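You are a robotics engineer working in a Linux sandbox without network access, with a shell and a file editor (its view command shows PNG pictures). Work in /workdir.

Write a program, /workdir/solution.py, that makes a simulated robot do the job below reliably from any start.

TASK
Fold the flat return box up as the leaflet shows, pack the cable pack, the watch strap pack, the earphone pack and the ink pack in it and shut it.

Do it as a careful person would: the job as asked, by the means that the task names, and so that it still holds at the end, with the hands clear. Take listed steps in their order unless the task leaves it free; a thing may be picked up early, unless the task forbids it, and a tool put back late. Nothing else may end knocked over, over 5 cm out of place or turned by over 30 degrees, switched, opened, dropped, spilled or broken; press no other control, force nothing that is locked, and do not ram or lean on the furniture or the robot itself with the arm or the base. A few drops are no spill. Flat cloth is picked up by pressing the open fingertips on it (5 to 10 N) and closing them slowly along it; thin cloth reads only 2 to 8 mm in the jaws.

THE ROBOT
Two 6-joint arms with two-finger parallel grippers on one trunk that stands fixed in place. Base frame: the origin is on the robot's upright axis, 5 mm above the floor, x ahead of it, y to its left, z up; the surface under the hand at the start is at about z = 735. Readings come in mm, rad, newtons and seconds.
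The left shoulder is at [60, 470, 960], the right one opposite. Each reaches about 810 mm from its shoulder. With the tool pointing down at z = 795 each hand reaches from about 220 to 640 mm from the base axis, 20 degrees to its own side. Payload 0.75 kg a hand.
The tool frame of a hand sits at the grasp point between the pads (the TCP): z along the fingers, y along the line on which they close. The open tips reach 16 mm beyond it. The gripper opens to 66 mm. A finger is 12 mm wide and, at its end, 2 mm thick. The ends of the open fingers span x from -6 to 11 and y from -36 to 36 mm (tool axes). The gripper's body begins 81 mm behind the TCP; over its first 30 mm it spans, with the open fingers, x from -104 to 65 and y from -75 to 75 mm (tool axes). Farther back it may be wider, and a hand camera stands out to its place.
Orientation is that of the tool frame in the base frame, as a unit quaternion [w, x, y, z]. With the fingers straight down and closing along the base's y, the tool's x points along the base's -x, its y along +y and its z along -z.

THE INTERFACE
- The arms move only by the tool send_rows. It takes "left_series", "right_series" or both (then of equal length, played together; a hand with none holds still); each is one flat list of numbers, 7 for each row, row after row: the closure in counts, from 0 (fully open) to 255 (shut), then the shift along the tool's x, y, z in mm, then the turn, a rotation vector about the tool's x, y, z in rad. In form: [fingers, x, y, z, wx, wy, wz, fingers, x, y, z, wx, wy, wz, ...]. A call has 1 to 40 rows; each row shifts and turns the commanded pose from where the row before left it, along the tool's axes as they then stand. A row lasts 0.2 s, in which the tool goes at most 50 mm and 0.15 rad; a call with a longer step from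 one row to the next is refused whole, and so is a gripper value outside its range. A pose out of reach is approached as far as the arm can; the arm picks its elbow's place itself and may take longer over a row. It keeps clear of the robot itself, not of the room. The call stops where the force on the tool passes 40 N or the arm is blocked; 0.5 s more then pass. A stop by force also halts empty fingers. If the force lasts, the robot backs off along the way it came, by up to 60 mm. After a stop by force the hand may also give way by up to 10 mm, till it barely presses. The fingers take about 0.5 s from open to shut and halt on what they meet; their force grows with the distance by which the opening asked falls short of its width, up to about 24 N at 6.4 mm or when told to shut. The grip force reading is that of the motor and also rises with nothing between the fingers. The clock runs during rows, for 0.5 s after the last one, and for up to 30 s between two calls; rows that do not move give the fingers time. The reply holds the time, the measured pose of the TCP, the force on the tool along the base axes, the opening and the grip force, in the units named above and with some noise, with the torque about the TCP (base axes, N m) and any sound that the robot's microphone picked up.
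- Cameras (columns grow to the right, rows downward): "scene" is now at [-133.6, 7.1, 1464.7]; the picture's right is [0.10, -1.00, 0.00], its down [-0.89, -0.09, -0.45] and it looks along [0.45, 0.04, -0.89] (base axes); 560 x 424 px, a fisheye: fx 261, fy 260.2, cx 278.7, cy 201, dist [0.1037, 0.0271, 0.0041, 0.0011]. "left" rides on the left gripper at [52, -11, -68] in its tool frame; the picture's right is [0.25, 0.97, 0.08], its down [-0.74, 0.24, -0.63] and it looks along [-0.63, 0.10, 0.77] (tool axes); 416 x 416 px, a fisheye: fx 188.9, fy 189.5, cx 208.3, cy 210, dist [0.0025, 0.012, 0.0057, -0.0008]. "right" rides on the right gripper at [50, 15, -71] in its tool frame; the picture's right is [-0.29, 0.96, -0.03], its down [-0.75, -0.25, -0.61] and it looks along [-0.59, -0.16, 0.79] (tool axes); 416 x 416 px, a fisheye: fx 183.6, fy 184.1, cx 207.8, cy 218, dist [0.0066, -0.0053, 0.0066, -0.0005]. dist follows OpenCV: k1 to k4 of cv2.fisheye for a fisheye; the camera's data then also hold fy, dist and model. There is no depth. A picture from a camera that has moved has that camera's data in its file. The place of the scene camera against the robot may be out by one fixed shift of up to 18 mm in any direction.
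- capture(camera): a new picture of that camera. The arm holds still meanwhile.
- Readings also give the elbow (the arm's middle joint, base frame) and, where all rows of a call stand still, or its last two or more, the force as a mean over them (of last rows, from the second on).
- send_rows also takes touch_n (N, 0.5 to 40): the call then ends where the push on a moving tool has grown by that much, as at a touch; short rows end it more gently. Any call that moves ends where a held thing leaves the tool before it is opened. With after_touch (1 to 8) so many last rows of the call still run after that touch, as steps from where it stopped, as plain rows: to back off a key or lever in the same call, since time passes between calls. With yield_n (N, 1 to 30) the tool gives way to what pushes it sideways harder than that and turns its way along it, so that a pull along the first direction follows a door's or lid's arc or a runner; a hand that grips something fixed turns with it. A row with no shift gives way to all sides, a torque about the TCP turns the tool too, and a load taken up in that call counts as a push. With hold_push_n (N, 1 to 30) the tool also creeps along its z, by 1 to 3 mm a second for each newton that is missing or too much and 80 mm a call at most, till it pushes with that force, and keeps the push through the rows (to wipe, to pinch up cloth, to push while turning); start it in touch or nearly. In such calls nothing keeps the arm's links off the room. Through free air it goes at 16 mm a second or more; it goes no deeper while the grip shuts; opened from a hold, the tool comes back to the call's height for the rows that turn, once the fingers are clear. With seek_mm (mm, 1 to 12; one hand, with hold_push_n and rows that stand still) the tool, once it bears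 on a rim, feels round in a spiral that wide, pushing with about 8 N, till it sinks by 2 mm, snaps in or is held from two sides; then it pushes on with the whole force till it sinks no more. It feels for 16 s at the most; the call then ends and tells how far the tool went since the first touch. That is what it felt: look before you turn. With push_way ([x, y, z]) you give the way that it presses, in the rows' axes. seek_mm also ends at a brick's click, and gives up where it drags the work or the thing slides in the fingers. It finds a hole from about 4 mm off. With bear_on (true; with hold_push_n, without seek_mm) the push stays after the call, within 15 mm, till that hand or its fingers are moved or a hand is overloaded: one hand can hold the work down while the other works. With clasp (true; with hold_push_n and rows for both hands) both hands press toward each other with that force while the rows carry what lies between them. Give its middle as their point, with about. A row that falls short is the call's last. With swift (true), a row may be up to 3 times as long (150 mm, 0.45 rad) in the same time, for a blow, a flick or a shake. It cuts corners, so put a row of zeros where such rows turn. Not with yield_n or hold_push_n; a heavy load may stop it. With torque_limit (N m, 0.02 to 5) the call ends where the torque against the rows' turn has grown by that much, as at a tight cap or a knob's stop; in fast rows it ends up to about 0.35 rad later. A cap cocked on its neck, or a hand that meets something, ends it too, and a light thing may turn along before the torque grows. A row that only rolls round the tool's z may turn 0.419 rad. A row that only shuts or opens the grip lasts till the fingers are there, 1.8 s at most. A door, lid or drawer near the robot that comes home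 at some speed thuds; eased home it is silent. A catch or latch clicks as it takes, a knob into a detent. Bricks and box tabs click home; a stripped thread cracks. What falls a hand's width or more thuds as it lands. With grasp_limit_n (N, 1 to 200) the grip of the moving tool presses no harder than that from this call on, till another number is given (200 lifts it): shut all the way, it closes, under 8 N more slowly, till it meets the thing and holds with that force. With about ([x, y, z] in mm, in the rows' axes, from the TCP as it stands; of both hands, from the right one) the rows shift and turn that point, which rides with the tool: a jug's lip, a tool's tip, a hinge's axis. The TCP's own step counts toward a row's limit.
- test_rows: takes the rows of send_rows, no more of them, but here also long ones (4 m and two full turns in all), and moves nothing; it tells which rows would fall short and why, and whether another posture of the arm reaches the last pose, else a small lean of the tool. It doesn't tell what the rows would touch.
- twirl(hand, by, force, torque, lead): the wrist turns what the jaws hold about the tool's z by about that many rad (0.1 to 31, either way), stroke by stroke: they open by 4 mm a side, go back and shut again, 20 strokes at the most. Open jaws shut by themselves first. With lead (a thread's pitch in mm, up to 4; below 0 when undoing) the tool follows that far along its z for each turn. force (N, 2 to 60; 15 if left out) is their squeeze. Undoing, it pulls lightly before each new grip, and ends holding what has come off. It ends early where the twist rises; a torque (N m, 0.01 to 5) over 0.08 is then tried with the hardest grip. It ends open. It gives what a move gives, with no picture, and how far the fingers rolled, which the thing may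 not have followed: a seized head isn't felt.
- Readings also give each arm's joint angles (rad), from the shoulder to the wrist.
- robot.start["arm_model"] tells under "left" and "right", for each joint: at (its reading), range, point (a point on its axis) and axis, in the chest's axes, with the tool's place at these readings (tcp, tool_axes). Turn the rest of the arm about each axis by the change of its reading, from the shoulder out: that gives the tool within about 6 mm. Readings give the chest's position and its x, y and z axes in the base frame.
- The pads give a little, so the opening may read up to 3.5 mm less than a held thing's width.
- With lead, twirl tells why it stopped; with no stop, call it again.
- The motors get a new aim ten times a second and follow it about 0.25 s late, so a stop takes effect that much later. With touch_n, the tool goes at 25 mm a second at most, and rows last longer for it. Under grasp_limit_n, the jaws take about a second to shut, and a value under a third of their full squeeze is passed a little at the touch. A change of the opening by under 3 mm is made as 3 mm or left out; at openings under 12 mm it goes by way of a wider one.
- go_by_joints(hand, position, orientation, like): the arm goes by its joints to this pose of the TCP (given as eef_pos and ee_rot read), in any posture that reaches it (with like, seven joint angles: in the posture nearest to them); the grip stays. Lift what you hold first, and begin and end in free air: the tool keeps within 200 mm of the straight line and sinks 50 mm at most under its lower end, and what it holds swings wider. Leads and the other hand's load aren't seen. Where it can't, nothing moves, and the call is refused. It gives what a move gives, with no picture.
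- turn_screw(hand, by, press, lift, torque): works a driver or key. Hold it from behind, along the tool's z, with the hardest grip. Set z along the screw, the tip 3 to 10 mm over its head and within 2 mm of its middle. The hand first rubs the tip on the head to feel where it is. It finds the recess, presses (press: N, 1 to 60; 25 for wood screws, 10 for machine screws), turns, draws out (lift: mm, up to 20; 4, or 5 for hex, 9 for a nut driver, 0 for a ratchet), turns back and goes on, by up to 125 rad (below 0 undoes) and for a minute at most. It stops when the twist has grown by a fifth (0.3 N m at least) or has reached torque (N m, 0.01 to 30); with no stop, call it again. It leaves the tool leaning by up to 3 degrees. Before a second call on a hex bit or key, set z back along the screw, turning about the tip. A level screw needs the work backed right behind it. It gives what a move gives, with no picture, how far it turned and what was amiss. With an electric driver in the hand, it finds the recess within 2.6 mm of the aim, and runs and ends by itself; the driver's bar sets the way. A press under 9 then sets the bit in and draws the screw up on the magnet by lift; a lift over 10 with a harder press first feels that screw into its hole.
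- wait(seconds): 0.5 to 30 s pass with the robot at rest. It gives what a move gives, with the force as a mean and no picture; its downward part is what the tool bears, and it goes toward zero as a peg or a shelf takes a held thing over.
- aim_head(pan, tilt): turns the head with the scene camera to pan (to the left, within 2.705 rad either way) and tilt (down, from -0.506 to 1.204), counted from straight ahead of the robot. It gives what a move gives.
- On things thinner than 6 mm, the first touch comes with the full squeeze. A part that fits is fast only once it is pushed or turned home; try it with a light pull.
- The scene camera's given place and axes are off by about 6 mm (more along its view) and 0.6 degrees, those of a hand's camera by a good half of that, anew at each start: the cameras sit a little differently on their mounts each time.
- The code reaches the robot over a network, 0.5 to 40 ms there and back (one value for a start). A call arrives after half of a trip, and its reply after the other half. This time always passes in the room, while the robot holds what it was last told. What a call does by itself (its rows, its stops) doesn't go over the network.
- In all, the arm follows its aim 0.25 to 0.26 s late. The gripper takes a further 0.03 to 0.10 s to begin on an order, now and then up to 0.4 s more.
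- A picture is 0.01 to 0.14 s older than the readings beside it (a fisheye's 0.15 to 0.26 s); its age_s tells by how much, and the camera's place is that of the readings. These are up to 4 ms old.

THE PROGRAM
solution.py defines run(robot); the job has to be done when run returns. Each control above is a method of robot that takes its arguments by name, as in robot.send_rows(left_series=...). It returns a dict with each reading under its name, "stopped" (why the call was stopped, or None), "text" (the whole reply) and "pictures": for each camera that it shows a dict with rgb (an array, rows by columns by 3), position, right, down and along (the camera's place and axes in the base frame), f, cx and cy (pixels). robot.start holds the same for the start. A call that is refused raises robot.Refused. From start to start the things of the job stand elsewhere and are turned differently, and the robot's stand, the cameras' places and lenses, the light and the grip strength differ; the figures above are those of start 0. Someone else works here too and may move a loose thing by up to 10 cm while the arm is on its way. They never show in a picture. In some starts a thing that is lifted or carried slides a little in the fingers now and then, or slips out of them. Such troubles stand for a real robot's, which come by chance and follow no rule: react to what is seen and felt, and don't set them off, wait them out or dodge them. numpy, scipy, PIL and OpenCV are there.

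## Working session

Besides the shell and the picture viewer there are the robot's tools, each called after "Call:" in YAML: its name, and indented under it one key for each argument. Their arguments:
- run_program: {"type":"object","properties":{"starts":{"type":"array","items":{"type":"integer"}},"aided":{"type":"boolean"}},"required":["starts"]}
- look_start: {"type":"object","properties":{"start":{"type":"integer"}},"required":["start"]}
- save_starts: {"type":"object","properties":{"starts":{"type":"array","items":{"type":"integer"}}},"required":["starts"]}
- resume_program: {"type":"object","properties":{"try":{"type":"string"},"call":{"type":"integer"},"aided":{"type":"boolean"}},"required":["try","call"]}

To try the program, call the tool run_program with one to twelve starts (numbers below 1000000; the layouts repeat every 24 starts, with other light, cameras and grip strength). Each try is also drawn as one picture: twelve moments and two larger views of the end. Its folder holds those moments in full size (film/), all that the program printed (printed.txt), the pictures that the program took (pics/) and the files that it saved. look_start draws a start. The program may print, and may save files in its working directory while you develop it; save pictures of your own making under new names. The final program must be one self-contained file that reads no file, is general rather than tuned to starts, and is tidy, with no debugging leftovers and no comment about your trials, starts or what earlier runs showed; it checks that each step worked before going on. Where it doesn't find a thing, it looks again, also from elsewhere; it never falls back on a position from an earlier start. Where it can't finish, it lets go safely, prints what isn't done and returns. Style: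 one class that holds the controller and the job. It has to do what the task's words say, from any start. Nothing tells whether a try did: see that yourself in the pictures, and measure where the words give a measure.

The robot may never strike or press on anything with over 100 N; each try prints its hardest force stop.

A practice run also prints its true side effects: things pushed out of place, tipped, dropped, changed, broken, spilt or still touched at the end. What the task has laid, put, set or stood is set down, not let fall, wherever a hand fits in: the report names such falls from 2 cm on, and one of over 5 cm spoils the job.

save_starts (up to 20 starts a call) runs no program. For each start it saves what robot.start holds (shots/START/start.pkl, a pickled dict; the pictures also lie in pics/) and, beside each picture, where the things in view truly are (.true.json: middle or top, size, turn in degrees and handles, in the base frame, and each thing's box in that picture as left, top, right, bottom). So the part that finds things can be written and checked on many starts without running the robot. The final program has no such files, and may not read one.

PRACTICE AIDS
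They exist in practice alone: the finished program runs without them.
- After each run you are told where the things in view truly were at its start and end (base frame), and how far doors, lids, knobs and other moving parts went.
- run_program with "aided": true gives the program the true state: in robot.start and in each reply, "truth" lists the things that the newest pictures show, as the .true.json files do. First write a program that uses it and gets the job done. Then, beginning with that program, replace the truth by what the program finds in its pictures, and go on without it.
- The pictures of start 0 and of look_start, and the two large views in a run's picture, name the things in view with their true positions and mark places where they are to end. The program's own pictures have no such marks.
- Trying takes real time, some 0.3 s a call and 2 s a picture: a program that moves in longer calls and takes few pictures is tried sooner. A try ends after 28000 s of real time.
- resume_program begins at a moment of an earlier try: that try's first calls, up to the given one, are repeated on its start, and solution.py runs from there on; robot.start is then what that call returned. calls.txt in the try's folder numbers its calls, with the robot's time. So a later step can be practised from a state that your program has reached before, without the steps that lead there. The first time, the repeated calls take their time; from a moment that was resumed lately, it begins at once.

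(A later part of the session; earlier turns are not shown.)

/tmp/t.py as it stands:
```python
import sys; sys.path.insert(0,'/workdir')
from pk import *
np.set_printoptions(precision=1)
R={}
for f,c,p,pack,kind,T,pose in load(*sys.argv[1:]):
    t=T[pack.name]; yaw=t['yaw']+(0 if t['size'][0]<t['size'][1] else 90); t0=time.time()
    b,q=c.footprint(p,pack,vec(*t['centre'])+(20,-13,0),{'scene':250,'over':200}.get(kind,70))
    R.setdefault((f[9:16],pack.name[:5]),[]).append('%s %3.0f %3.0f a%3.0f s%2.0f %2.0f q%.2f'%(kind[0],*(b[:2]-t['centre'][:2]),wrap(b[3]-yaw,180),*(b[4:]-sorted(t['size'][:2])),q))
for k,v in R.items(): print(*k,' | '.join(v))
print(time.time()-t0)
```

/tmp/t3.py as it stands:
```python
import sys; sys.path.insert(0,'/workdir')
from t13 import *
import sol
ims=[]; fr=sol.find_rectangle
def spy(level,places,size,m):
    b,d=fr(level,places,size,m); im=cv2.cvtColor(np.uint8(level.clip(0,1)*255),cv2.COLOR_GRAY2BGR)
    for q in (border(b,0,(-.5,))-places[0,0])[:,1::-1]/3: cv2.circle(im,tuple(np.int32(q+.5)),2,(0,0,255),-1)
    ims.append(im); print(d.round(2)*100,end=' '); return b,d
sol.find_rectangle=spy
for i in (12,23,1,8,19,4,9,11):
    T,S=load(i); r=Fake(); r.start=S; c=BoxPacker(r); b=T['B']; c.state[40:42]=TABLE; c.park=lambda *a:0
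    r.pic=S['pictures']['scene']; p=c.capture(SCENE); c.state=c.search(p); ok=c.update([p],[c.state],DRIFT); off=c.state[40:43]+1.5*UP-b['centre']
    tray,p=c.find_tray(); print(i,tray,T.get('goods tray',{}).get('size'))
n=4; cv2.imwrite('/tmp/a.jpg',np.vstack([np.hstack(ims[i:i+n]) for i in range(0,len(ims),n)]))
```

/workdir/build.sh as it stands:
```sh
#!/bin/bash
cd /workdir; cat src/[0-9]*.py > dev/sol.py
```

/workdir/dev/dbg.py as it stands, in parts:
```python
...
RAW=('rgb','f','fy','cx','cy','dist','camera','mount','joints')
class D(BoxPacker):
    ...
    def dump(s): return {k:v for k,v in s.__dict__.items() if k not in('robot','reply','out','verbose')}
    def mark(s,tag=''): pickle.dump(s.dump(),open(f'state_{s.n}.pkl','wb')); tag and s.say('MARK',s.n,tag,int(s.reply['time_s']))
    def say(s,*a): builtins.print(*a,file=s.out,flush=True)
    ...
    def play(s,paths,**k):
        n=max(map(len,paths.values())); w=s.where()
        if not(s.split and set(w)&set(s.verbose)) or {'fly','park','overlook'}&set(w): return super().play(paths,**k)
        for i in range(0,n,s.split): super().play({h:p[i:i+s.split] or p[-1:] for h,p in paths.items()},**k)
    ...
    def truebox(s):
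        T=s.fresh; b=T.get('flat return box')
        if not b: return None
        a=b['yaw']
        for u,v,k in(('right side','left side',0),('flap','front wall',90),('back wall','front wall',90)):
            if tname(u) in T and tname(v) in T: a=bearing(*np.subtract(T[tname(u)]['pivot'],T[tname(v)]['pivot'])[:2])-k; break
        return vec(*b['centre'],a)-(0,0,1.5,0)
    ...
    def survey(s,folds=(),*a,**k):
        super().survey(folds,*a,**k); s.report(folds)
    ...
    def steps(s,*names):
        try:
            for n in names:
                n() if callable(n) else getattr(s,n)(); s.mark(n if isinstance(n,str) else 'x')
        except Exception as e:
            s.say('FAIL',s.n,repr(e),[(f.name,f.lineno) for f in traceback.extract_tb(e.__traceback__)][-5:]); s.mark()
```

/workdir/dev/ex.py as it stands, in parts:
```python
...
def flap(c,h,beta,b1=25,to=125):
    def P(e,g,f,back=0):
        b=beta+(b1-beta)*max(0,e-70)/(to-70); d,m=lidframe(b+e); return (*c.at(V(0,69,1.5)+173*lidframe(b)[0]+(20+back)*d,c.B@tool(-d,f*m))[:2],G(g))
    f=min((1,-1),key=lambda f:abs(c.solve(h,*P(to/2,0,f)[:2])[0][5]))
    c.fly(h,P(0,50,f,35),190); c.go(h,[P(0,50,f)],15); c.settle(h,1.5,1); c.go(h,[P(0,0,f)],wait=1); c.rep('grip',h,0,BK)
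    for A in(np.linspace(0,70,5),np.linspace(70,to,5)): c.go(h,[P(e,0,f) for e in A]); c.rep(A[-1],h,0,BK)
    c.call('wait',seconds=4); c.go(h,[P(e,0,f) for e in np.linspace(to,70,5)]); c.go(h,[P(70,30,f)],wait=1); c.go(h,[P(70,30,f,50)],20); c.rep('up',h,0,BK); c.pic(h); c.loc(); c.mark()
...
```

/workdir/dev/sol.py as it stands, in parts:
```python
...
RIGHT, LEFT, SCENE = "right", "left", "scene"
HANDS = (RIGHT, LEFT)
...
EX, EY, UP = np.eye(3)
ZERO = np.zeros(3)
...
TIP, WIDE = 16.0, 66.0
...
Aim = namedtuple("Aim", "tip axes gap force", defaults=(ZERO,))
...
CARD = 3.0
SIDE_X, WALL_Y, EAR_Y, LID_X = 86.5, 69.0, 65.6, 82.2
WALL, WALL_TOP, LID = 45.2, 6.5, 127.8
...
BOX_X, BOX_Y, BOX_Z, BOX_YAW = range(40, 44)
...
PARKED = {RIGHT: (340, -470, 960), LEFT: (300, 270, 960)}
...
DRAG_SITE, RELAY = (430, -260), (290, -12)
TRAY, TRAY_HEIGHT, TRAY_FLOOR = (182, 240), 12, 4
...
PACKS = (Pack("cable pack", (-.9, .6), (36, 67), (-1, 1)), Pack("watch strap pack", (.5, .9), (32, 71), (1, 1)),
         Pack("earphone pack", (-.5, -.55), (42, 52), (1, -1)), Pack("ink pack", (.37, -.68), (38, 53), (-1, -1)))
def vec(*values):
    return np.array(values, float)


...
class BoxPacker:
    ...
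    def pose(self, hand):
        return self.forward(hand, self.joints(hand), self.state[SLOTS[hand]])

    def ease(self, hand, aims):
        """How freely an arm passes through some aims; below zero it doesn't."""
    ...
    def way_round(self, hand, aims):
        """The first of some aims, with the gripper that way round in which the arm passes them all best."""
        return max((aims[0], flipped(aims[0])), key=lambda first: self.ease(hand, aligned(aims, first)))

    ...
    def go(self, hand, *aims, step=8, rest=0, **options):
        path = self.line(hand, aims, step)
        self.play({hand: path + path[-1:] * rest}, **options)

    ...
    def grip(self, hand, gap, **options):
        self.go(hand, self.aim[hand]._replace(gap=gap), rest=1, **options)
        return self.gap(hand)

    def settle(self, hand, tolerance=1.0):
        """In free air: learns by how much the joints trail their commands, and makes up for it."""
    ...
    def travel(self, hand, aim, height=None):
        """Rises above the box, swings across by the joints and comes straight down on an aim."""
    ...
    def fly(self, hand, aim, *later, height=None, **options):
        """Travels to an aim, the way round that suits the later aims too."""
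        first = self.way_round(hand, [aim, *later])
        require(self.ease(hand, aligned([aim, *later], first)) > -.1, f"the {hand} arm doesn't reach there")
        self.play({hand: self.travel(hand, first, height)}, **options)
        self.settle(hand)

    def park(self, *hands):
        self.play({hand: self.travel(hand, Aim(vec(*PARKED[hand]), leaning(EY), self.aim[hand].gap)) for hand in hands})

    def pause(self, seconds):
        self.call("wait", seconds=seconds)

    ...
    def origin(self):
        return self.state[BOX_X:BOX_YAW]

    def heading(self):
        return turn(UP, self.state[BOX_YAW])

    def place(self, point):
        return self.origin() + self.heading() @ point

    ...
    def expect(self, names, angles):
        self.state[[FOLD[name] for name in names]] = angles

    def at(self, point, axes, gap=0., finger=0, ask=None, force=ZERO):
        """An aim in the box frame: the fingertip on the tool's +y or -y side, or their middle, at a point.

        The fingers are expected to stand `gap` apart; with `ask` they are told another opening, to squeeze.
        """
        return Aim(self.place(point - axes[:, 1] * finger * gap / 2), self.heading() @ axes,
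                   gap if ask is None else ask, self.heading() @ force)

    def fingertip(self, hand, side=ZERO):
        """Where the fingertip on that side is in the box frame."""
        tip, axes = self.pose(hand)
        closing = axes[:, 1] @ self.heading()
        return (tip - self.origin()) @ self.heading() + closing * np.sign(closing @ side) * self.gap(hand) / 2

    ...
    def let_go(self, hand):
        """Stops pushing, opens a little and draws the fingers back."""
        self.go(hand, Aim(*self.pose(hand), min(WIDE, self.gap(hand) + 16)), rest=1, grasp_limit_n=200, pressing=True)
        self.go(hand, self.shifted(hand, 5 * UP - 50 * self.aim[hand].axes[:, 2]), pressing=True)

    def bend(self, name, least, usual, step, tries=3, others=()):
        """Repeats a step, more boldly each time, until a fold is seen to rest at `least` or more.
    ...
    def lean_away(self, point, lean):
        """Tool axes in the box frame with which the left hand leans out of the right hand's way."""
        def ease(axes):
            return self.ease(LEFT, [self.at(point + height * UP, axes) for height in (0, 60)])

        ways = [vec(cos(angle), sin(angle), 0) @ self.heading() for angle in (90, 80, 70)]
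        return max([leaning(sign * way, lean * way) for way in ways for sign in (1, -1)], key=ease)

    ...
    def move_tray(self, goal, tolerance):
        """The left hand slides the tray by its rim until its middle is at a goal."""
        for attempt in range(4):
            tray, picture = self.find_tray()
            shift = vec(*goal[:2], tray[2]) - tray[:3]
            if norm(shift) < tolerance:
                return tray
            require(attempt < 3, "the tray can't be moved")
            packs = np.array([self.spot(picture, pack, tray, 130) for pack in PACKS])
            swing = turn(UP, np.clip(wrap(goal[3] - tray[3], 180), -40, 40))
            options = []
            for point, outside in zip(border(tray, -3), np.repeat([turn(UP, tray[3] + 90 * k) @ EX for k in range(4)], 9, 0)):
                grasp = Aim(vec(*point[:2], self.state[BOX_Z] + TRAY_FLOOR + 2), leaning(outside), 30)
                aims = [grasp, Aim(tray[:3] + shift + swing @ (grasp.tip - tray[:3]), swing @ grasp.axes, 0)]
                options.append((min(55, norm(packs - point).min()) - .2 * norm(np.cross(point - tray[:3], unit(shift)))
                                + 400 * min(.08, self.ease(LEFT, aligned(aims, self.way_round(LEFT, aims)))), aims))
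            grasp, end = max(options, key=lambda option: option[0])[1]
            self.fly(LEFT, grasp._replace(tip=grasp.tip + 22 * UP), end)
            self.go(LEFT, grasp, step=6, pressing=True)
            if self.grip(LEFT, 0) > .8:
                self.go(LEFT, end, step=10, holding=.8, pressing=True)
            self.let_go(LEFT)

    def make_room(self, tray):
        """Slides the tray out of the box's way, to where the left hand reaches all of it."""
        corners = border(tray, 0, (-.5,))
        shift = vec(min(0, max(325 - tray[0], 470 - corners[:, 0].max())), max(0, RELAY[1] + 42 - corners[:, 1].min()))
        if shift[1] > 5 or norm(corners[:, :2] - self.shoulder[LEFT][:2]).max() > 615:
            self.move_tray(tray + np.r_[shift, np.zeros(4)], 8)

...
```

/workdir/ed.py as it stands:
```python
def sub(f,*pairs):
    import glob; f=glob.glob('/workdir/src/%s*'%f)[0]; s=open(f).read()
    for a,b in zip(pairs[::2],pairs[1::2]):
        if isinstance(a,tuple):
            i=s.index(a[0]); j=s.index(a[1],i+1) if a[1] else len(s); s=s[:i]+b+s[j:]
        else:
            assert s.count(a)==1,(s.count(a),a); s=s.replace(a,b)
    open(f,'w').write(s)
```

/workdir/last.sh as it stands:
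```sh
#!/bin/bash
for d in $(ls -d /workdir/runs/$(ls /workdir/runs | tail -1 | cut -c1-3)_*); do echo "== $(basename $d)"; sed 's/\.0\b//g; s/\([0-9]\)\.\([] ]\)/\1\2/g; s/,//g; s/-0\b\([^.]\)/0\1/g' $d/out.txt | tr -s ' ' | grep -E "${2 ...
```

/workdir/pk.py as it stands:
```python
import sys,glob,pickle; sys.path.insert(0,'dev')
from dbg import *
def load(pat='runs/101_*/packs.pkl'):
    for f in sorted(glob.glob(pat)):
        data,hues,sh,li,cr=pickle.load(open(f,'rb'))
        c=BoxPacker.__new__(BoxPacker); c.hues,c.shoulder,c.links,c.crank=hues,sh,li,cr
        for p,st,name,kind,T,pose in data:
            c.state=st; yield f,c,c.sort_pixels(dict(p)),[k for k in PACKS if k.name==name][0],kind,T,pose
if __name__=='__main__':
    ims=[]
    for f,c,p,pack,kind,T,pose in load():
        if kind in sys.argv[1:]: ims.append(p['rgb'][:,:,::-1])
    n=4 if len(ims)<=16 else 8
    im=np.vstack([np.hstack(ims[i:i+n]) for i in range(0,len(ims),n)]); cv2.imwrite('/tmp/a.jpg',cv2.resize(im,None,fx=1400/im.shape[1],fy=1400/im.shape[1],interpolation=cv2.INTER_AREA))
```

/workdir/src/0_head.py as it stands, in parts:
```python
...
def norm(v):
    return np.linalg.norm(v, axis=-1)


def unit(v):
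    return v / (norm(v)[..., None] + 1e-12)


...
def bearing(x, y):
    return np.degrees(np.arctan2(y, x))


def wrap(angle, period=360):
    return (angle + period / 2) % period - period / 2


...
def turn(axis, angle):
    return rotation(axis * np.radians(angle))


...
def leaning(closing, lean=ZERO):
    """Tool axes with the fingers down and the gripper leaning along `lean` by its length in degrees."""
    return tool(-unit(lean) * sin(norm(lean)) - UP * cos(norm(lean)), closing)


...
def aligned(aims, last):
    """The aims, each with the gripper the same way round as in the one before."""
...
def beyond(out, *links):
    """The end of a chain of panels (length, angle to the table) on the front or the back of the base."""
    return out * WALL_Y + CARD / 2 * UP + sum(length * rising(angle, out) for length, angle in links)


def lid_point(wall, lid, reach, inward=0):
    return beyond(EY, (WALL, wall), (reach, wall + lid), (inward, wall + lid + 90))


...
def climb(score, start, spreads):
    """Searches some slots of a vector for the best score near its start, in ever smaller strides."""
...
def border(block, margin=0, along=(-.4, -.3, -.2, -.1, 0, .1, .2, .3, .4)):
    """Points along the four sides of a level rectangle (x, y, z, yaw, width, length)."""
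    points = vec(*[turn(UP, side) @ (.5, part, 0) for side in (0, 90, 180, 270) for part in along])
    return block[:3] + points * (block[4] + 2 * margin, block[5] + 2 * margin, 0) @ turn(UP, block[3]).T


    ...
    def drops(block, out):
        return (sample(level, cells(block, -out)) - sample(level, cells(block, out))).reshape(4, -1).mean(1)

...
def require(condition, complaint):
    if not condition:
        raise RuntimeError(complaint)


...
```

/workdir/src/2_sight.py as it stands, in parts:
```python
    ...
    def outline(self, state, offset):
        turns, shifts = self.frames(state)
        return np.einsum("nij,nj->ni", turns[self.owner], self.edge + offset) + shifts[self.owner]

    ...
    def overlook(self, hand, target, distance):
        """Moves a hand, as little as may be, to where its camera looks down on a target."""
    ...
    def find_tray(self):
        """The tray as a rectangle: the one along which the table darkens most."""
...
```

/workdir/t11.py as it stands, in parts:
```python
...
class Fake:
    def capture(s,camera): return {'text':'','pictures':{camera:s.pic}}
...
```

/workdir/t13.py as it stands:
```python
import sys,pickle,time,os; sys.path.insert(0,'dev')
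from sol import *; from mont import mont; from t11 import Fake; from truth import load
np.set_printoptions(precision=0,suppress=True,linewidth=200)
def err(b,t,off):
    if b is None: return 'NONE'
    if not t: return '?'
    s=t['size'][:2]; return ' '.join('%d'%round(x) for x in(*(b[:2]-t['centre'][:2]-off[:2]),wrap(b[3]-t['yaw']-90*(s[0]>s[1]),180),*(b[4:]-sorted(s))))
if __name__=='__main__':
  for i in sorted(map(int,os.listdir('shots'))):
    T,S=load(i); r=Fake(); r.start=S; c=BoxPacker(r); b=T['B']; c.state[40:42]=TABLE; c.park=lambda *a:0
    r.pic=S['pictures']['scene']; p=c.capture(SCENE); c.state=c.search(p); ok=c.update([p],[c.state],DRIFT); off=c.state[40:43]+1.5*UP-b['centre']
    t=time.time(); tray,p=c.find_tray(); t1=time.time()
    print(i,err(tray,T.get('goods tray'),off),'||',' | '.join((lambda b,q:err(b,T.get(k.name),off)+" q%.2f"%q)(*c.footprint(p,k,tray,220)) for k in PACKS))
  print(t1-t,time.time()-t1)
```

View /tmp/a.jpg

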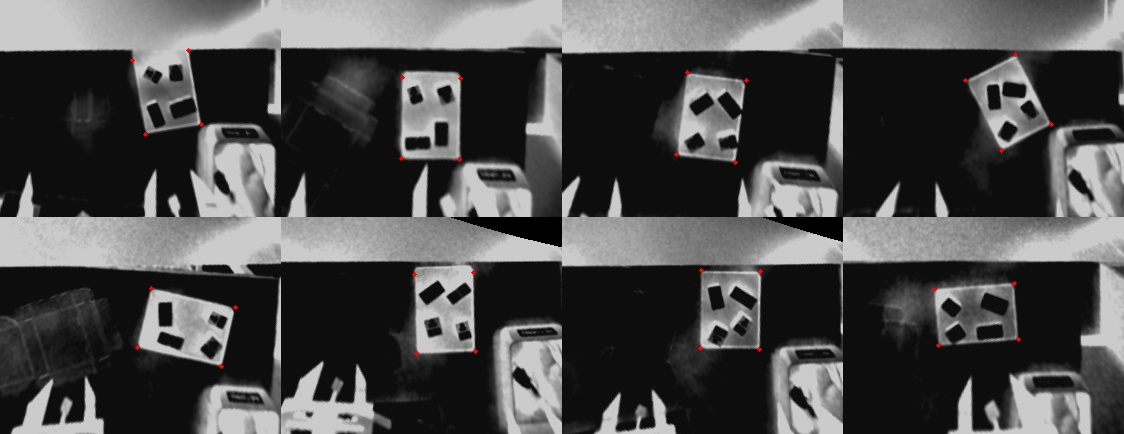

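```bash
cd /workdir && python - <<'E'
from ed import sub
sub(0,('''    for out in (margin * .65, margin * .35):''','''    return block, drops(block'''),'''    for out in (.65 * margin, .35 * margin):
        block = stretched(climb(lambda trial: 150 * drops(stretched(trial), out).mean(), np.zeros(5),
                                dict(enumerate(4 * [.8 * margin] + [3]))))
''','''    step = norm(places[0, 1]''','''    def stretched(change):
        ahead, behind = change[:2], change[2:4]
        return block + np.r_[turn(UP, block[3])[:, :2] @ (ahead - behind) / 2, change[4], ahead + behind]

    step = norm(places[0, 1]''','(182, 240)','(176, 246)')
E
./build.sh; python t13.py | cut -c1-150 | awk '{printf "%s\n",$0}' | cut -d'|' -f1 | tr '\n' ';'; python /tmp/t.py | cut -d'|' -f2,3
```

```text
0 1 -1 0 0 6 ;1 -5 2 1 2 6 ;2 1 1 1 1 4 ;3 2 3 0 2 7 ;4 ? ;5 1 2 0 1 9 ;6 -1 -1 0 3 6 ;7 2 1 0 3 7 ;8 5 0 -1 2 7 ;9 ? ;10 0 0 0 2 4 ;11 ? ;12 7 3 1 0 -14 ;13 1 -1 0 2 7 ;14 1 -1 0 3 6 ;15 ? ;16 1 0 0 5 5 ;17 ? ;18 174 10 -82 -19 -12 ;19 -2 1 0 8 1 ;20 ? ;21 3 1 0 4 7 ;22 -1 -1 0 1 8 ;23 -1 0 0 -1 3 ;0.3783879280090332 3.17568039894104; r   3   4 a  0 s-2  1 q0.35 | f   3   1 a  0 s 2  1 q0.59 
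 r   2   2 a -1 s 0  1 q0.61 | f   2   3 a -1 s 0  2 q0.88 
 r   1   3 a  0 s 5  1 q0.55 | f   1   2 a -1 s 2  3 q0.64 
 r   1   2 a -0 s 2  1 q0.62 | f   2  -0 a  0 s 2  1 q0.83 
 r   3   3 a  1 s-4 -2 q0.07 | f   1   1 a  0 s-1 -2 q0.25 
 r   0   1 a -0 s 1  0 q0.37 | f   1   1 a -0 s 0 -1 q0.54 
 r   2   1 a  0 s 2  4 q0.30 | f   2   4 a  0 s 2  0 q0.34 
 r   1   1 a  1 s-0  2 q0.44 | f   3   2 a  0 s 1 -1 q0.51 
 r   4   2 a -0 s-4  1 q0.55 | f   2  -0 a  0 s 1  1 q0.74 
 r   2  -0 a  1 s 1 -1 q0.83 | f   3   1 a  0 s 1  0 q0.89 
 r   3   2 a -1 s 2 -1 q0.59 | f   3   2 a -1 s 2  0 q0.67 
 r   5   1 a -0 s-3  2 q0.43 | f   3  -1 a  0 s 1  3 q0.71 
 r  -0  -1 a -0 s 1  2 q0.39 | f   2  -1 a -0 s 0 -1 q0.56 
 r   1  -2 a  0 s 0  0 q0.61 | f   2  -3 a  0 s 0  0 q0.48 
 r   2  -1 a  0 s 2  2 q0.65 | f   2  -0 a -0 s 1  1 q0.62 
 r  -1  -1 a -1 s 3  1 q0.42 | f   2  -3 a  0 s 0  2 q0.74 
0.6523561477661133
```

```bash
cd /workdir && sed -i 's/(12,23,1,8,19,4,9,11)/(18,15,17,20)/' /tmp/t3.py && python /tmp/t3.py
```

```text
[20. 38. 18. 24.] 18 [531.   6. 753. 175. 169. 241.] [188.0, 253.0, 12.0]
[60. 47. 40. 41.] 15 [477.  -9. 749.  96. 171. 256.] None
[49. 48. 34. 49.] 17 [429. -24. 752.  94. 190. 244.] None
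[59. 44. 62. 56.] 20 [399. -22. 747. 166. 181. 256.] None
```

View /tmp/a.jpg

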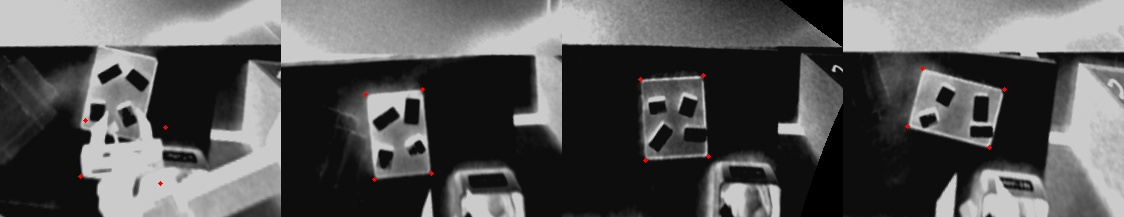

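```bash
cd /workdir && cat > src/4_packing.py <<'E'

    # ---------------------------------------------------------------- the tray

    def move_tray(self, goal, tolerance, packs=()):
        """The left hand slides the tray by its rim, clear of the packs on it, until its middle is at a goal."""
        for attempt in range(4):
            tray, picture = self.find_tray()
            shift = vec(*goal[:2], tray[2]) - tray[:3]
            if norm(shift) < tolerance + 6 * attempt and abs(wrap(goal[3] - tray[3], 180)) < 20:
                return
            require(attempt < 3, "the tray can't be moved")
            taken = np.vstack([tray[:3]] + [border(self.footprint(picture, pack, tray, 140)[0]) for pack in packs])
            swing = turn(UP, np.clip(wrap(goal[3] - tray[3], 180), -40, 40))
            options = []
            for point, outside in zip(border(tray, -4), np.repeat([turn(UP, tray[3] + 90 * k) @ EX for k in range(4)], 9, 0)):
                grasp = Aim(vec(*point[:2], self.state[BOX_Z] + TRAY_FLOOR + 2), leaning(outside), 30)
                aims = [grasp, Aim(tray[:3] + shift + swing @ (grasp.tip - tray[:3]), swing @ grasp.axes, 0)]
                options.append((min(32, norm(taken - point).min()) - .12 * norm(np.cross(point - tray[:3], unit(shift)))
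                                + 300 * min(.08, self.ease(LEFT, aligned(aims, self.way_round(LEFT, aims)))), aims))
            grasp, end = max(options, key=lambda option: option[0])[1]
            self.fly(LEFT, grasp._replace(tip=grasp.tip + 22 * UP), end)
            self.go(LEFT, grasp, step=6, pressing=True)
            if self.grip(LEFT, 0) > .8:
                self.go(LEFT, end, step=10, holding=.8, pressing=True)
            self.let_go(LEFT)

    def make_room(self):
        """Slides the tray out of the box's way, to where the left hand reaches all of it."""
        tray = self.tray = self.find_tray()[0]
        corners = border(tray, 0, (-.5,))
        shift = vec(min(0, max(325 - tray[0], 470 - corners[:, 0].max())), max(0, RELAY[1] + 42 - corners[:, 1].min()))
        if shift[1] > 5 or norm(corners[:, :2] - self.shoulder[LEFT][:2]).max() > 615:
            self.move_tray(tray + np.r_[shift, np.zeros(4)], 8, PACKS)

    def put_tray_back(self):
        """Pushes the shut box aside if it stands in the tray's old place, and slides the tray there."""
        overlap = self.outline(self.state, ZERO)[:, 1].max() + 15 - border(self.tray, 0, (-.5,))[:, 1].min()
        if overlap > 0:
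            aims = [self.at(vec(0, y - WALL_Y, 22), leaning(EX), WIDE) for y in (-28, overlap - 8, overlap - 20)]
            self.fly(RIGHT, *aims)
            self.go(RIGHT, *aims)
        self.move_tray(self.tray, 22)

    # ---------------------------------------------------------------- packing

    def over(self, hand, block, height, gap):
        """The aim with the fingers across a pack's width; far from the shoulder, the gripper leans back."""
        back = (self.shoulder[hand] - block[:3]) * (1, 1, 0)
        lean = np.clip((norm(back) - 570) / 3.5, 0, 25) * unit(back)
        return Aim(block[:3] + height * UP, leaning(turn(UP, block[3]) @ EX, lean), gap)

    def picker(self, block):
        """The hand that is to take a pack from where it lies, with the other hand out of its way."""
        hand, other = HANDS if norm(block[:2] - self.shoulder[RIGHT][:2]) < 560 else HANDS[::-1]
        self.park(other)
        return hand

    def seek(self, pack, around, from_afar):
        if from_afar:
            self.park(*HANDS)
            return self.footprint(self.capture(SCENE), pack, around, 260)[0]
        hand = self.picker(around)
        self.overlook(hand, vec(*around[:2], self.state[BOX_Z]), 260)
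        return self.footprint(self.capture(hand), pack, around, 200)[0]

    def hover(self, pack, guess):
        """Brings a hand squarely over a pack, and tells the hand and the pack's footprint."""
        block = guess
        for attempt in range(4):
            for _ in range(3):
                hand = self.picker(block)
                near = norm(self.aim[hand].tip[:2] - block[:2]) < 100
                self.fly(hand, self.over(hand, block, HOVER, WIDE), height=HOVER if near or hand == LEFT else None)
                last, (block, clearness) = block, self.footprint(self.capture(hand), pack, block, 110)
                if clearness < .06:
                    break
                if clearness > .12 and norm(block[:2] - last[:2]) < 10 and abs(wrap(block[3] - last[3], 180)) < 15:
                    return hand, block
            block = self.seek(pack, guess, attempt % 2 == 0)
        raise RuntimeError(f"the {pack.name} isn't to be seen")

    def berth(self, pack, block):
        """A pack's place in the box, which leaves room for the fingers and for the lid's wings and flap."""
        x, y = np.multiply(pack.corner, (block[5] / 2 + 3, 44 - block[4] / 2))
        return vec(*self.place(vec(x, y + 2, CARD)), self.state[BOX_YAW] + 90, *block[4:])

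    def transfer(self, hand, block, goal, room):
        """Takes a pack with a light grip and sets it down at a goal."""
        self.fly(hand, self.over(hand, block, 32, block[4] + room), height=32)
        self.go(hand, self.over(hand, block, GRIP_HEIGHT, block[4] + room), step=6)
        require(self.pose(hand)[0][2] < block[2] + GRIP_HEIGHT + 5, "a finger is blocked")
        width = self.grip(hand, 0, grasp_limit_n=8)
        require(abs(width - block[4]) < 8, "it isn't in the fingers")
        self.fly(hand, self.over(hand, goal, GRIP_HEIGHT + 8, 0), height=HOVER if hand == RIGHT else 38, holding=width - 6)
        self.go(hand, self.over(hand, goal, GRIP_HEIGHT, 0), step=3, holding=width - 6)
        self.grip(hand, width + 7)
        self.go(hand, self.over(hand, goal, HOVER, width + 7), step=12, grasp_limit_n=200)

    def stow(self, pack, block):
        """Only the right hand reaches into the box, so the left hand passes it the packs that lie too far."""
        for attempt in range(10):
            hand, block = self.hover(pack, block)
            goal = self.berth(pack, block)
            if norm(block[:2] - goal[:2]) < 4 + attempt and abs(wrap(block[3] - goal[3], 180)) < 8 + attempt:
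                return block
            if hand == LEFT:
                goal = vec(*RELAY, block[2] - TRAY_FLOOR, 0, *block[4:])
            try:
                self.transfer(hand, block, goal, (14, 10, 20)[attempt % 3])
                block = vec(*goal[:2], block[2], *goal[3:])
            except (RuntimeError, self.robot.Refused) as trouble:
                print(f"{pack.name}: {trouble}")
                self.let_go(hand)
                block[:2] = self.pose(hand)[0][:2]
        raise RuntimeError(f"the {pack.name} can't be put in the box")

    def pack_all(self):
        for pack in PACKS:
            block = self.seek(pack, vec(RELAY[0] + 70, RELAY[1] + 130), True)
            self.survey()
            self.stow(pack, block)

    # ---------------------------------------------------------------- the lid

    def tuck_lid(self):
        """The right hand spans back wall and lid and lowers the lid, while the left guides the flap in."""
        def pushing(wall, lid, reach, clear):
            return self.at(lid_point(wall, lid, reach, -clear), leaning(EY, 55 * EY), WIDE, -1)

        def spanning(lid):
            heel = vec(0, WALL_Y + CARD / 2, 38)
            point = min((lid_point(90, lid, reach, -CARD / 2) for reach in np.arange(40, 70, .25)),
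                        key=lambda point: abs(norm(point - heel) - WIDE))
            return point, leaning(EY, bearing(heel[1] - point[1], point[2] - heel[2]) * EY), WIDE

        def guiding(lid, flap, clear=2.5):
            return beyond(EY, (WALL, 90), (LID, 90 + lid), (25, 90 + lid + flap), (clear, lid + flap)), guide, 0

        def steer(**paths):
            """Plays both hands' paths, and then makes up for most of what the card has pushed them off by."""
            self.play({hand: [self.at(point + lack[hand], axes, gap, -1) for point, axes, gap in path]
                       for hand, path in paths.items()})
            for hand, path in paths.items():
                lack[hand] = np.clip(lack[hand] + .7 * (path[-1][0] - self.fingertip(hand, -EY)), -15, 15)
            y, z = (self.fingertip(RIGHT, -EY) - lid_point(90, 90, 0, -CARD / 2))[1:]
            return bearing(z, -y)

        stop, lack = vec(0, -WALL_Y - CARD, 38), dict.fromkeys(HANDS, ZERO)
        self.park(RIGHT)
        guide = self.lean_away(stop, 55)
        self.fly(LEFT, self.at(stop - 15 * EY, guide), height=70)
        self.go(LEFT, self.at(stop, guide))
        raising = [pushing(*stage) for stage in ((39, 0, 110, 16), (60, 0, 100, 6), (75, 0, 70, 4), (85, 5, 56, 4), (90, 33, 55, 3))]
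        self.fly(RIGHT, pushing(36, 0, 135, 27), *raising, self.at(*spanning(90), -1), height=220)
        self.go(RIGHT, *raising, step=6)
        steer(right=[spanning(lid) for lid in range(42, 67, 3)])
        for _ in range(3):
            angle = steer(right=[spanning(66)])
        self.go(LEFT, self.at(stop + (0, -28, 4), guide), self.at(stop + (0, -28, 42), guide), self.at(*guiding(angle, 70, 12)))
        self.settle(LEFT)
        steer(left=[guiding(angle, 70, 8)] + [guiding(angle, flap) for flap in range(70, 111, 8)], right=[spanning(66)])
        for lids in ((66,), (68, 70, 72), (73, 75, 77)):
            steer(left=[guiding(lid, 109) for lid in lids], right=list(map(spanning, lids)))
        tucked = any(steer(right=[spanning(79), spanning(82)]) > 80 for _ in range(3))
        self.go(LEFT, self.at(stop + (0, -18, 20), guide))
        require(tucked, "the flap doesn't go in")
        for lids in ((85, 88, 91, 91), (93,)):
            steer(right=list(map(spanning, lids)))
        self.pause(8)

    def shut(self):
        def tuck(attempt):
            try:
                self.tuck_lid()
            finally:
                self.expect(("back wall", "lid"), (50, 40))
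                self.park(LEFT)

        self.park(LEFT)
        self.survey()
        self.bend("lid", 86, 91, tuck, others={"back wall": 88})
E
python - <<'E'
from ed import sub
sub(0,'TRAY, TRAY_HEIGHT, TRAY_FLOOR = (176, 246), 12, 4\n','TRAY, TRAY_HEIGHT, TRAY_FLOOR = (176, 246), 12, 4\nGRIP_HEIGHT, HOVER = 8, 64\n')
sub(1,'''        self.play({hand: self.travel(hand, Aim(vec(*PARKED[hand]), leaning(EY), self.aim[hand].gap)) for hand in hands})''','''        paths = {hand: self.travel(hand, Aim(vec(*PARKED[hand]), leaning(EY), self.aim[hand].gap))
                 for hand in hands if norm(self.aim[hand].tip - PARKED[hand]) > 1}
        if paths:
            self.play(paths)''')
sub(5,'''        self.tray = self.find_tray()[0]
        self.make_room(self.tray)
''','''        self.make_room()
''')
E
./build.sh; cat >> dev/dbg.py <<'E'
    def footprint(s,p,pack,around,reach):
        b,q=super().footprint(p,pack,around,reach); t=s.fresh.get(pack.name); e=''
        if t: e='e %.0f %.0f a%.0f s%.0f %.0f'%(*(b[:2]-t['centre'][:2]-s.__dict__.get('off',ZERO)[:2]),wrap(b[3]-t['yaw']-90*(t['size'][0]>t['size'][1]),180),*(b[4:]-sorted(t['size'][:2])))
        pickle.dump(([({k:p[k] for k in RAW if k in p},s.state.copy(),pack.name,p['camera'],s.fresh,(around,reach))],s.hues,s.shoulder,s.links,s.crank),open(f'k{s.n:04d}.pkl','wb'))
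        if 'stow' in s.verbose or q<.2 and p['camera']!=SCENE or q<.06: s.say('  ',s.n,pack.name[:5],p['camera'][0],b[[0,1,3,4,5]].round(),'q%.2f'%q,e)
        return b,q
    def stow(s,pack,block):
        b=super().stow(pack,block); s.mark(); s.say(s.n,'%ds'%s.reply['time_s'],pack.name[:5],((b[:3]-s.origin())@s.heading())[:2].round(),b[4:].round()); return b
E
cat > solution.py <<'E'
import sys; sys.path.insert(0,'/workdir/dev')
from dbg import *
def run(robot):
    c=D(robot,('100_start20',359)); c.verbose=['stow','tuck_lid']; c.watch=['back wall','lid','right wing','left wing','flap']; c.side=-EY; c.split=0
    c.steps('pack_all','shut','put_tray_back','survey')
E
```

```text
(no output)
```

Call:
resume_program:
  try: "100_start20"
  call: 359
  aided: true

```text
start 20: the program ran to its end; ended at 1143 s after 200 calls; force stops 0; side effects: none; picture: runs/102_start20/film.png
truly, at the start (base frame, mm): flat return box middle [358.0, -400.0, 732.0], turned -163.0 degrees; cable pack middle [387.0, 53.0, 743.0], turned -94.0 degrees; flat return box inside top [359.0, -402.0, 734.0], turned -163.0 degrees; watch strap pack middle [454.0, 55.0, 743.0], turned 179.0 degrees; earphone pack middle [350.0, -51.0, 744.0], turned 62.0 degrees; ink pack middle [420.0, -100.0, 743.0], turned 18.0 degrees; flat return box front wall middle [332.0, -312.0, 732.0], turned to -0.0 degrees (shut 90.0, open 0.0); flat return box right side middle [254.0, -432.0, 732.0], turned to 0.0 degrees (shut 90.0, open 0.0); flat return box wall top middle [324.0, -288.0, 732.0], turned to -0.0 degrees (shut 90.0, open 0.0); flat return box back wall middle [385.0, -488.0, 732.0], turned to -0.0 degrees (shut 90.0, open 0.0); flat return box left side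 middle [463.0, -369.0, 732.0], turned to 0.0 degrees (shut 90.0, open 0.0); flat return box right front ear middle [227.0, -342.0, 732.0], turned to -0.0 degrees (shut 90.0, open 0.0); flat return box inner wall middle [317.0, -263.0, 732.0], turned to 0.0 degrees (shut 90.0, open 0.0); flat return box left front ear middle [435.0, -278.0, 732.0], turned to -0.0 degrees (shut 90.0, open 0.0); flat return box right back ear middle [281.0, -519.0, 732.0], turned to 0.0 degrees (shut 90.0, open 0.0); flat return box left back ear middle [489.0, -456.0, 732.0], turned to 0.0 degrees (shut 90.0, open 0.0)
truly, at the end (base frame, mm): flat return box middle [346.0, -269.0, 732.0], turned -168.0 degrees; cable pack middle [390.0, -289.0, 743.0], turned 103.0 degrees; ink pack middle [370.0, -240.0, 743.0], turned -78.0 degrees; flat return box wall top middle [333.0, -205.0, 778.0], turned to 85.7 degrees (shut 90.0, open 0.0); flat return box lid flap middle [335.0, -213.0, 760.0], turned to 87.1 degrees (shut 90.0, open 0.0); flat return box inner wall middle [334.0, -209.0, 756.0], turned to 93.4 degrees (shut 90.0, open 0.0); flat return box front wall middle [332.0, -202.0, 755.0], turned to 89.4 degrees (shut 90.0, open 0.0); flat return box lid middle [348.0, -277.0, 778.0], turned to 92.3 degrees (shut 90.0, open 0.0); flat return box right lid wing middle [268.0, -290.0, 761.0], turned to 95.4 degrees (shut 90.0, open 0.0); flat return box right side middle [261.0, -287.0, 755.0], turned to 89.5 degrees (shut 90.0, open 0.0); flat return box left lid wing middle [427.0, -257.0, 761.0], turned to 92.1 degrees (shut 90.0, open 0.0); flat return box left side middle [431.0, -252.0, 755.0], turned to 89.5 degrees (shut 90.0, open 0.0); flat return box back wall middle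 [360.0, -338.0, 755.0], turned to 87.2 degrees (shut 90.0, open 0.0); flat return box left back ear middle [419.0, -322.0, 755.0], turned to 89.4 degrees (shut 90.0, open 0.0); goods tray middle [403.0, -13.0, 737.0], turned -12.0 degrees
truly, parts that move: flat return box front wall turns from 90 (shut) to 0 (open) degrees: -0 at the start, -0 to 90.5 on the way, 89.4 at the end; flat return box right side turns from 90 (shut) to 0 (open) degrees: 0 at the start, 0 to 89.5 on the way, 89.5 at the end; flat return box wall top turns from 90 (shut) to 0 (open) degrees: -0 at the start, -0 to 85.8 on the way, 85.7 at the end; flat return box back wall turns from 90 (shut) to 0 (open) degrees: -0 at the start, -0.7 to 90.6 on the way, 87.2 at the end; flat return box left side turns from 90 (shut) to 0 (open) degrees: 0 at the start, 0 to 89.5 on the way, 89.5 at the end; flat return box right front ear turns from 90 (shut) to 0 (open) degrees: -0 at the start, -0 to 89.6 on the way, 89.6 at the end; flat return box inner wall turns from 90 (shut) to 0 (open) degrees: 0 at the start, 0 to 97.8 on the way, 93.4 at the end; flat return box left front ear turns from 90 (shut) to 0 (open) degrees: -0 at the start, -0 to 90.4 on the way, 89.6 at the end
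```

```bash
cd /workdir && ./last.sh 100
```

```text
== 102_start20
 407 watch l [406 256 4 29 62] q0.90 e -5 7 a0 s-1 -3
 408 transfer l [-138.9 -405.6 32.7] e [0 0 1] g 42.8 0 F [-1 0 1] bw38 lid0 rw96 lw92 flap70
 409 transfer l [-138.4 -406.1 9.2] e [ 0 -1 1] g 42.8 0 F [0 0 2] bw38 lid0 rw96 lw92 flap70
 410 transfer l [-145.7 -405.4 9 ] e [0 -1 1] g 28.9 8 F [1 1 1] bw38 lid0 rw96 lw92 flap70
 411 transfer l [ 21.3 -168.9 9.2] e [ 1 -4 -3] g 28.9 9 F [ 1 -4 2] bw? lid0 rw96 lw? flap70
 414 transfer l [ 18.4 -164.7 6.5] e [-1 1 2] g 28.9 9 F [ 2 -7 8] bw? lid0 rw96 lw? flap70
 415 transfer l [ 22.1 -164.5 3.4] e [-1 1 -1] g 36 0 F [ 1 -3 1] bw? lid0 rw96 lw? flap70
 416 transfer l [ 22.7 -164.4 61.3] e [-1 2 1] g 36 0 F [ 0 1 -2] bw? lid0 rw96 lw? flap70
 417 park l [ -61.6 -453.9 232.2] e [0 1 3] g 36 0 F [-3 4 1] bw38 lid0 rw96 lw92 flap70
 418 hover r [ 40.5 -166.2 60.7] e [ 2 3 -3] g 66 0 F [-1 0 1] bw38 lid0 rw? lw? flap?
 421 watch r [290 -19 0 29 63] q0.55 e -3 2 a0 s-1 -2
 422 transfer r [ 26.1 -159.8 30.8] e [0 0 -1] g 38.8 0 F [0 0 1] bw38 lid0 rw? lw? flap?
 425 transfer r [ 26.8 -158.4 6.7] e [ 1 1 -1] g 38.8 0 F [1 0 2] bw38 lid0 rw? lw? flap?
 426 transfer r [ 22 -156.8 5.5] e [ 0 2 -3] g 29.2 7 F [2 2 2] bw38 lid0 rw? lw? flap?
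 427 transfer r [31.5 16.6 20.9] e [-3 0 2] g 29.2 8 F [0 0 4] bw38 lid0 rw96 lw? flap?
 430 transfer r [35.3 19 10.8] e [ 1 2 0] g 29.2 7 F [0 0 3] bw38 lid0 rw96 lw? flap?
 431 transfer r [36 15.5 9.7] e [ 2 2 -1] g 36 0 F [ 0 0 2] bw38 lid0 rw96 lw? flap?
 432 transfer r [34.7 13 67.9] e [ 0 -1 1] g 36 0 F [0 0 -3] bw38 lid0 rw96 lw? flap?
 433 hover r [36.4 -1.4 63.5] e [ 2 0 0] g 66 0 F [0 0 2] bw38 lid0 rw96 lw? flap?
 435 watch r [ 303 -209 102 30 65] q0.36 e -1 3 a0 s0 -0
435 918s watch [31 34] [30 65]
 437 earph s [317 142 65 45 51] q0.20 e 2 3 a0 s5 4
439 927s [ 326 -171 -168] e -1 0 0 188/2 wt=78(86)
 440 park r [ 42.6 259.5 230.6] e [ 2 -3 0] g 66 0 F [-3 1 1] bw38 lid0 rw96 lw92 flap70
 441 hover l [ -75.1 -333.3 63.7] e [-1 2 0] g 66 0 F [ 2 -2 1] bw38 lid0 rw96 lw92 flap70
 444 earph l [312 143 65 40 48] q0.77 e -3 5 a0 s0 1
 445 transfer l [ -66.6 -331.9 33.6] e [0 0 1] g 54.1 0 F [0 1 3] bw38 lid0 rw96 lw92 flap70
 448 transfer l [ -67 -332.4 9.4] e [-1 0 1] g 54.1 0 F [ 1 -1 0] bw38 lid0 rw96 lw92 flap70
 449 transfer l [ -62.6 -326.5 8.4] e [-1 0 0] g 38.8 8 F [0 1 4] bw38 lid0 rw96 lw92 flap70
 450 transfer l [ 22.9 -172.1 8.6] e [ 1 -5 -4] g 38.8 8 F [ 2 -5 1] bw? lid0 rw96 lw? flap70
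 453 transfer l [ 22.3 -167 5.3] e [0 0 1] g 38.8 8 F [ 2 -4 4] bw? lid0 rw96 lw? flap70
 454 transfer l [ 25.7 -167 2.7] e [ 0 1 -1] g 45.9 0 F [-1 1 2] bw? lid0 rw96 lw? flap70
 455 transfer l [ 24.8 -167.1 61.4] e [-1 1 1] g 45.9 0 F [-1 1 -2] bw? lid0 rw96 lw? flap70
 456 park l [ -67.3 -459.2 232.2] e [1 1 3] g 45.9 0 F [-3 4 1] bw38 lid0 rw96 lw92 flap70
 457 hover r [ 37.9 -168.4 60.8] e [ 2 1 -3] g 66 0 F [0 -1 0] bw38 lid0 rw? lw? flap?
 460 earph r [290 -13 180 40 46] q0.40 e -2 2 a0 s0 -1
 461 transfer r [ 27.5 -168.2 31.5] e [-1 -1 -1] g 50 0 F [0 -1 2] bw38 lid0 rw? lw? flap?
 464 transfer r [ 28.2 -167.5 9.5] e [0 0 1] g 50 0 F [1 0 2] bw38 lid0 rw? lw? flap?
 465 transfer r [ 23.8 -165.2 7.7] e [ 1 1 0] g 38.8 8 F [ 1 1 0] bw38 lid0 rw? lw? flap?
 466 transfer r [ 23.6 -40.4 22 ] e [-3 1 3] g 38.8 9 F [1 0 1] bw38 lid0 rw96 lw? flap?
 469 transfer r [ 24.6 -41.8 11.8] e [-2 -1 1] g 38.8 8 F [1 1 0] bw38 lid0 rw96 lw? flap?
 470 transfer r [ 24.3 -45.2 11.1] e [-2 0 0] g 45.9 0 F [2 2 1] bw38 lid0 rw96 lw? flap?
 471 transfer r [ 25.5 -45.7 68 ] e [-1 -1 1] g 45.9 0 F [0 0 -3] bw38 lid0 rw96 lw? flap?
 472 hover r [ 26 -55.8 65.2] e [0 -1 1] g 66 0 F [0 0 2] bw38 lid0 rw96 lw? flap?
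 474 earph r [ 300 -154 102 40 45] q0.59 e -1 2 a0 s0 -2
474 980s earph [ 22 -22] [40 45]
 476 ink p s [388 96 21 40 52] q0.21 e 0 3 a-1 s5 4
478 990s [ 326 -172 -168] e -1 0 0 190/4 wt=77(86) rbe=89(85)
 479 park r [ 41.6 257.5 231.4] e [ 1 -5 1] g 66 0 F [-3 0 0] bw38 lid0 rw96 lw92 flap70
 480 hover l [-147.4 -254.1 65.3] e [1 1 1] g 66 0 F [ 3 -3 1] bw38 lid0 rw96 lw92 flap70
 483 ink p l [385 98 22 36 50] q0.85 e -3 5 a0 s1 2
 484 transfer l [-138.9 -256.2 33.3] e [-1 1 1] g 50 0 F [-1 1 1] bw38 lid0 rw96 lw92 flap70
 486 transfer l [-136.2 -257.4 8.1] e [ 2 0 0] g 50 0 F [ 0 0 2] bw38 lid0 rw96 lw92 flap70
 487 transfer l [-128.1 -255.7 7.7] e [ 2 0 0] g 34.7 8 F [ 1 -1 1] bw38 lid0 rw96 lw92 flap70
 488 transfer l [ 21.5 -171.1 9.6] e [ 2 -4 -3] g 34.7 8 F [ 1 -5 0] bw? lid0 rw96 lw? flap70
 491 transfer l [ 18.8 -166.7 5.1] e [-1 1 1] g 34.7 8 F [ 1 -2 2] bw? lid0 rw96 lw? flap70
 492 transfer l [ 22.3 -168 3.6] e [0 0 0] g 41.5 0 F [ 1 -3 1] bw? lid0 rw96 lw? flap70
 493 transfer l [ 21.7 -168.9 60.6] e [-1 -1 1] g 41.5 0 F [ 0 1 -3] bw? lid0 rw96 lw? flap70
 494 park l [ -67 -455.9 232.6] e [2 2 3] g 41.5 0 F [-3 3 0] bw38 lid0 rw96 lw92 flap70
 495 hover r [ 38.4 -171 62.2] e [ 4 -1 -2] g 66 0 F [0 0 2] bw38 lid0 rw? lw? flap?
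 498 ink p r [291 -15 0 35 47] q0.62 e -2 2 a0 s0 -1
 499 transfer r [ 23.2 -165.7 32.8] e [-1 -1 1] g 44.5 0 F [-1 0 2] bw38 lid0 rw? lw? flap?
 501 transfer r [ 24.9 -162.6 6.8] e [ 1 3 -1] g 44.5 0 F [1 3 1] bw38 lid0 rw? lw? flap?
 502 transfer r [ 18.3 -160.8 5.7] e [-1 3 -2] g 34.7 7 F [3 4 0] bw38 lid0 rw? lw? flap?
 503 transfer r [-28.2 -40.9 20.6] e [-2 1 2] g 34.7 7 F [0 0 1] bw38 lid0 rw? lw92 flap?
 506 transfer r [-26.8 -43 11.5] e [0 -1 0] g 34.7 6 F [-1 -1 2] bw38 lid0 rw? lw92 flap?
 507 transfer r [-26.8 -46.7 11.5] e [0 -1 0] g 41.8 0 F [0 1 1] bw38 lid0 rw? lw92 flap?
 508 transfer r [-27.8 -47.7 69 ] e [-1 -2 2] g 41.8 0 F [ 0 0 -3] bw38 lid0 rw? lw92 flap?
 509 hover r [-26.9 -59.7 66.5] e [-1 -2 2] g 65.6 0 F [ 0 -1 2] bw38 lid0 rw? lw92 flap?
 511 ink p r [ 350 -141 102 36 46] q0.55 e -1 2 a0 s1 -2
511 1042s ink p [-30 -25] [36 46]
MARK 511 pack_all 1042
513 1045s [ 325 -173 -168] e -3 -1 0 160/0 wt=77(86) rbe=90(85) lbe=89(85)
 514 park r [ 38.8 258.7 232 ] e [ 0 -3 1] g 65.6 0 F [-3 0 1] bw38 lid0 rw96 lw92 flap70
 515 tuck_lid l [ -1.6 -87.5 37.6] e [-2 -1 0] g 0 25 F [ 1 -4 2] bw38 lid? rw96 lw? flap70
 518 tuck_lid l [ 0.5 -73 36.8] e [ 1 -1 -1] g 0 25 F [ 2 -6 2] bw38 lid? rw96 lw? flap70
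 519 tuck_lid r [ -7.9 229.8 89.7] e [-9 -1 4] g 65.6 0 F [ 2 0 3] bw? lid0 rw96 lw92 flap70
 522 tuck_lid r [-3.8 48.3 94 ] e [-4 7 0] g 65.6 0 F [1 3 2] bw91 lid28 rw96 lw92 flap?
 523 steer r [-3.2 21.7 72.7] e [-3 7 0] g 65.6 0 F [0 2 -1] bw91 lid64 rw96 lw92 flap70
 524 steer r [-1.8 16.3 73 ] e [-4 7 1] g 66 0 F [-4 2 -1] bw90 lid66 rw96 lw92 flap70
 525 steer r [-1.8 16.4 72.7] e [-5 9 1] g 66 0 F [-4 2 0] bw90 lid66 rw96 lw92 flap70
 526 steer r [-1.7 16.3 72.6] e [-6 10 0] g 66 0 F [-4 4 1] bw90 lid66 rw96 lw92 flap70
 527 tuck_lid l [ 1.2 -75 89.9] e [ 1 -2 -1] g 0 25 F [ 2 -4 0] bw90 lid66 rw96 lw92 flap70
 530 steer r [ 1.6 11.9 72.1] e [-4 7 0] g 66 0 F [-4 2 0] bw90 lid67 rw96 lw92 flap121
 530 steer l [ -5.7 -53.8 73.2] e [-6 -2 -2] g 0 26 F [ 3 -8 3] bw90 lid67 rw96 lw92 flap121
 531 steer r [ 1.6 13.5 73.2] e [-3 7 1] g 65.6 0 F [ 1 2 0] bw89 lid67 rw96 lw92 flap120
 531 steer l [ -2.7 -52.2 73.8] e [-7 -1 -2] g 0 25 F [-2 0 -4] bw89 lid67 rw96 lw92 flap120
 532 steer r [ 1.7 10.6 66.6] e [-2 6 0] g 65.6 0 F [2 2 1] bw88 lid74 rw96 lw92 flap122
 532 steer l [ -1.2 -53.9 61.5] e [-7 -1 -1] g 0 25 F [0 -2 1] bw88 lid74 rw96 lw92 flap122
 533 steer r [-0.2 9.3 62.1] e [-3 7 0] g 66 0 F [3 3 2] bw88 lid80 rw96 lw92 flap116
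 533 steer l [ -0.4 -55.7 50.2] e [-7 -1 -2] g 0 25 F [ 2 -7 1] bw88 lid80 rw96 lw92 flap116
 534 steer r [-0.6 8.2 58.3] e [-3 7 2] g 65.6 0 F [6 4 9] bw88 lid83 rw96 lw92 flap120
 535 tuck_lid l [ -1.8 -87.3 61.8] e [-2 3 4] g 0 25 F [-2 4 -3] bw87 lid85 rw96 lw92 flap91
 536 steer r [-0.2 3.8 46.1] e [-3 6 0] g 66 0 F [2 1 3] bw90 lid92 rw96 lw92 flap88
 537 steer r [-0.1 4.1 45 ] e [-3 5 1] g 65.6 0 F [5 2 3] bw90 lid93 rw96 lw92 flap88
541 1104s [ 322 -172 -169] e -2 1 1 111/0 wt=77(86) bw=88(87) lid=87(92) flap=71(87)
MARK 541 shut 1104
MARK 557 put_tray_back 1139
559 1143s [ 342 -268 -169] e -2 1 0 177/4 wt=76(86) flap=72(87)
MARK 559 survey 1143
```

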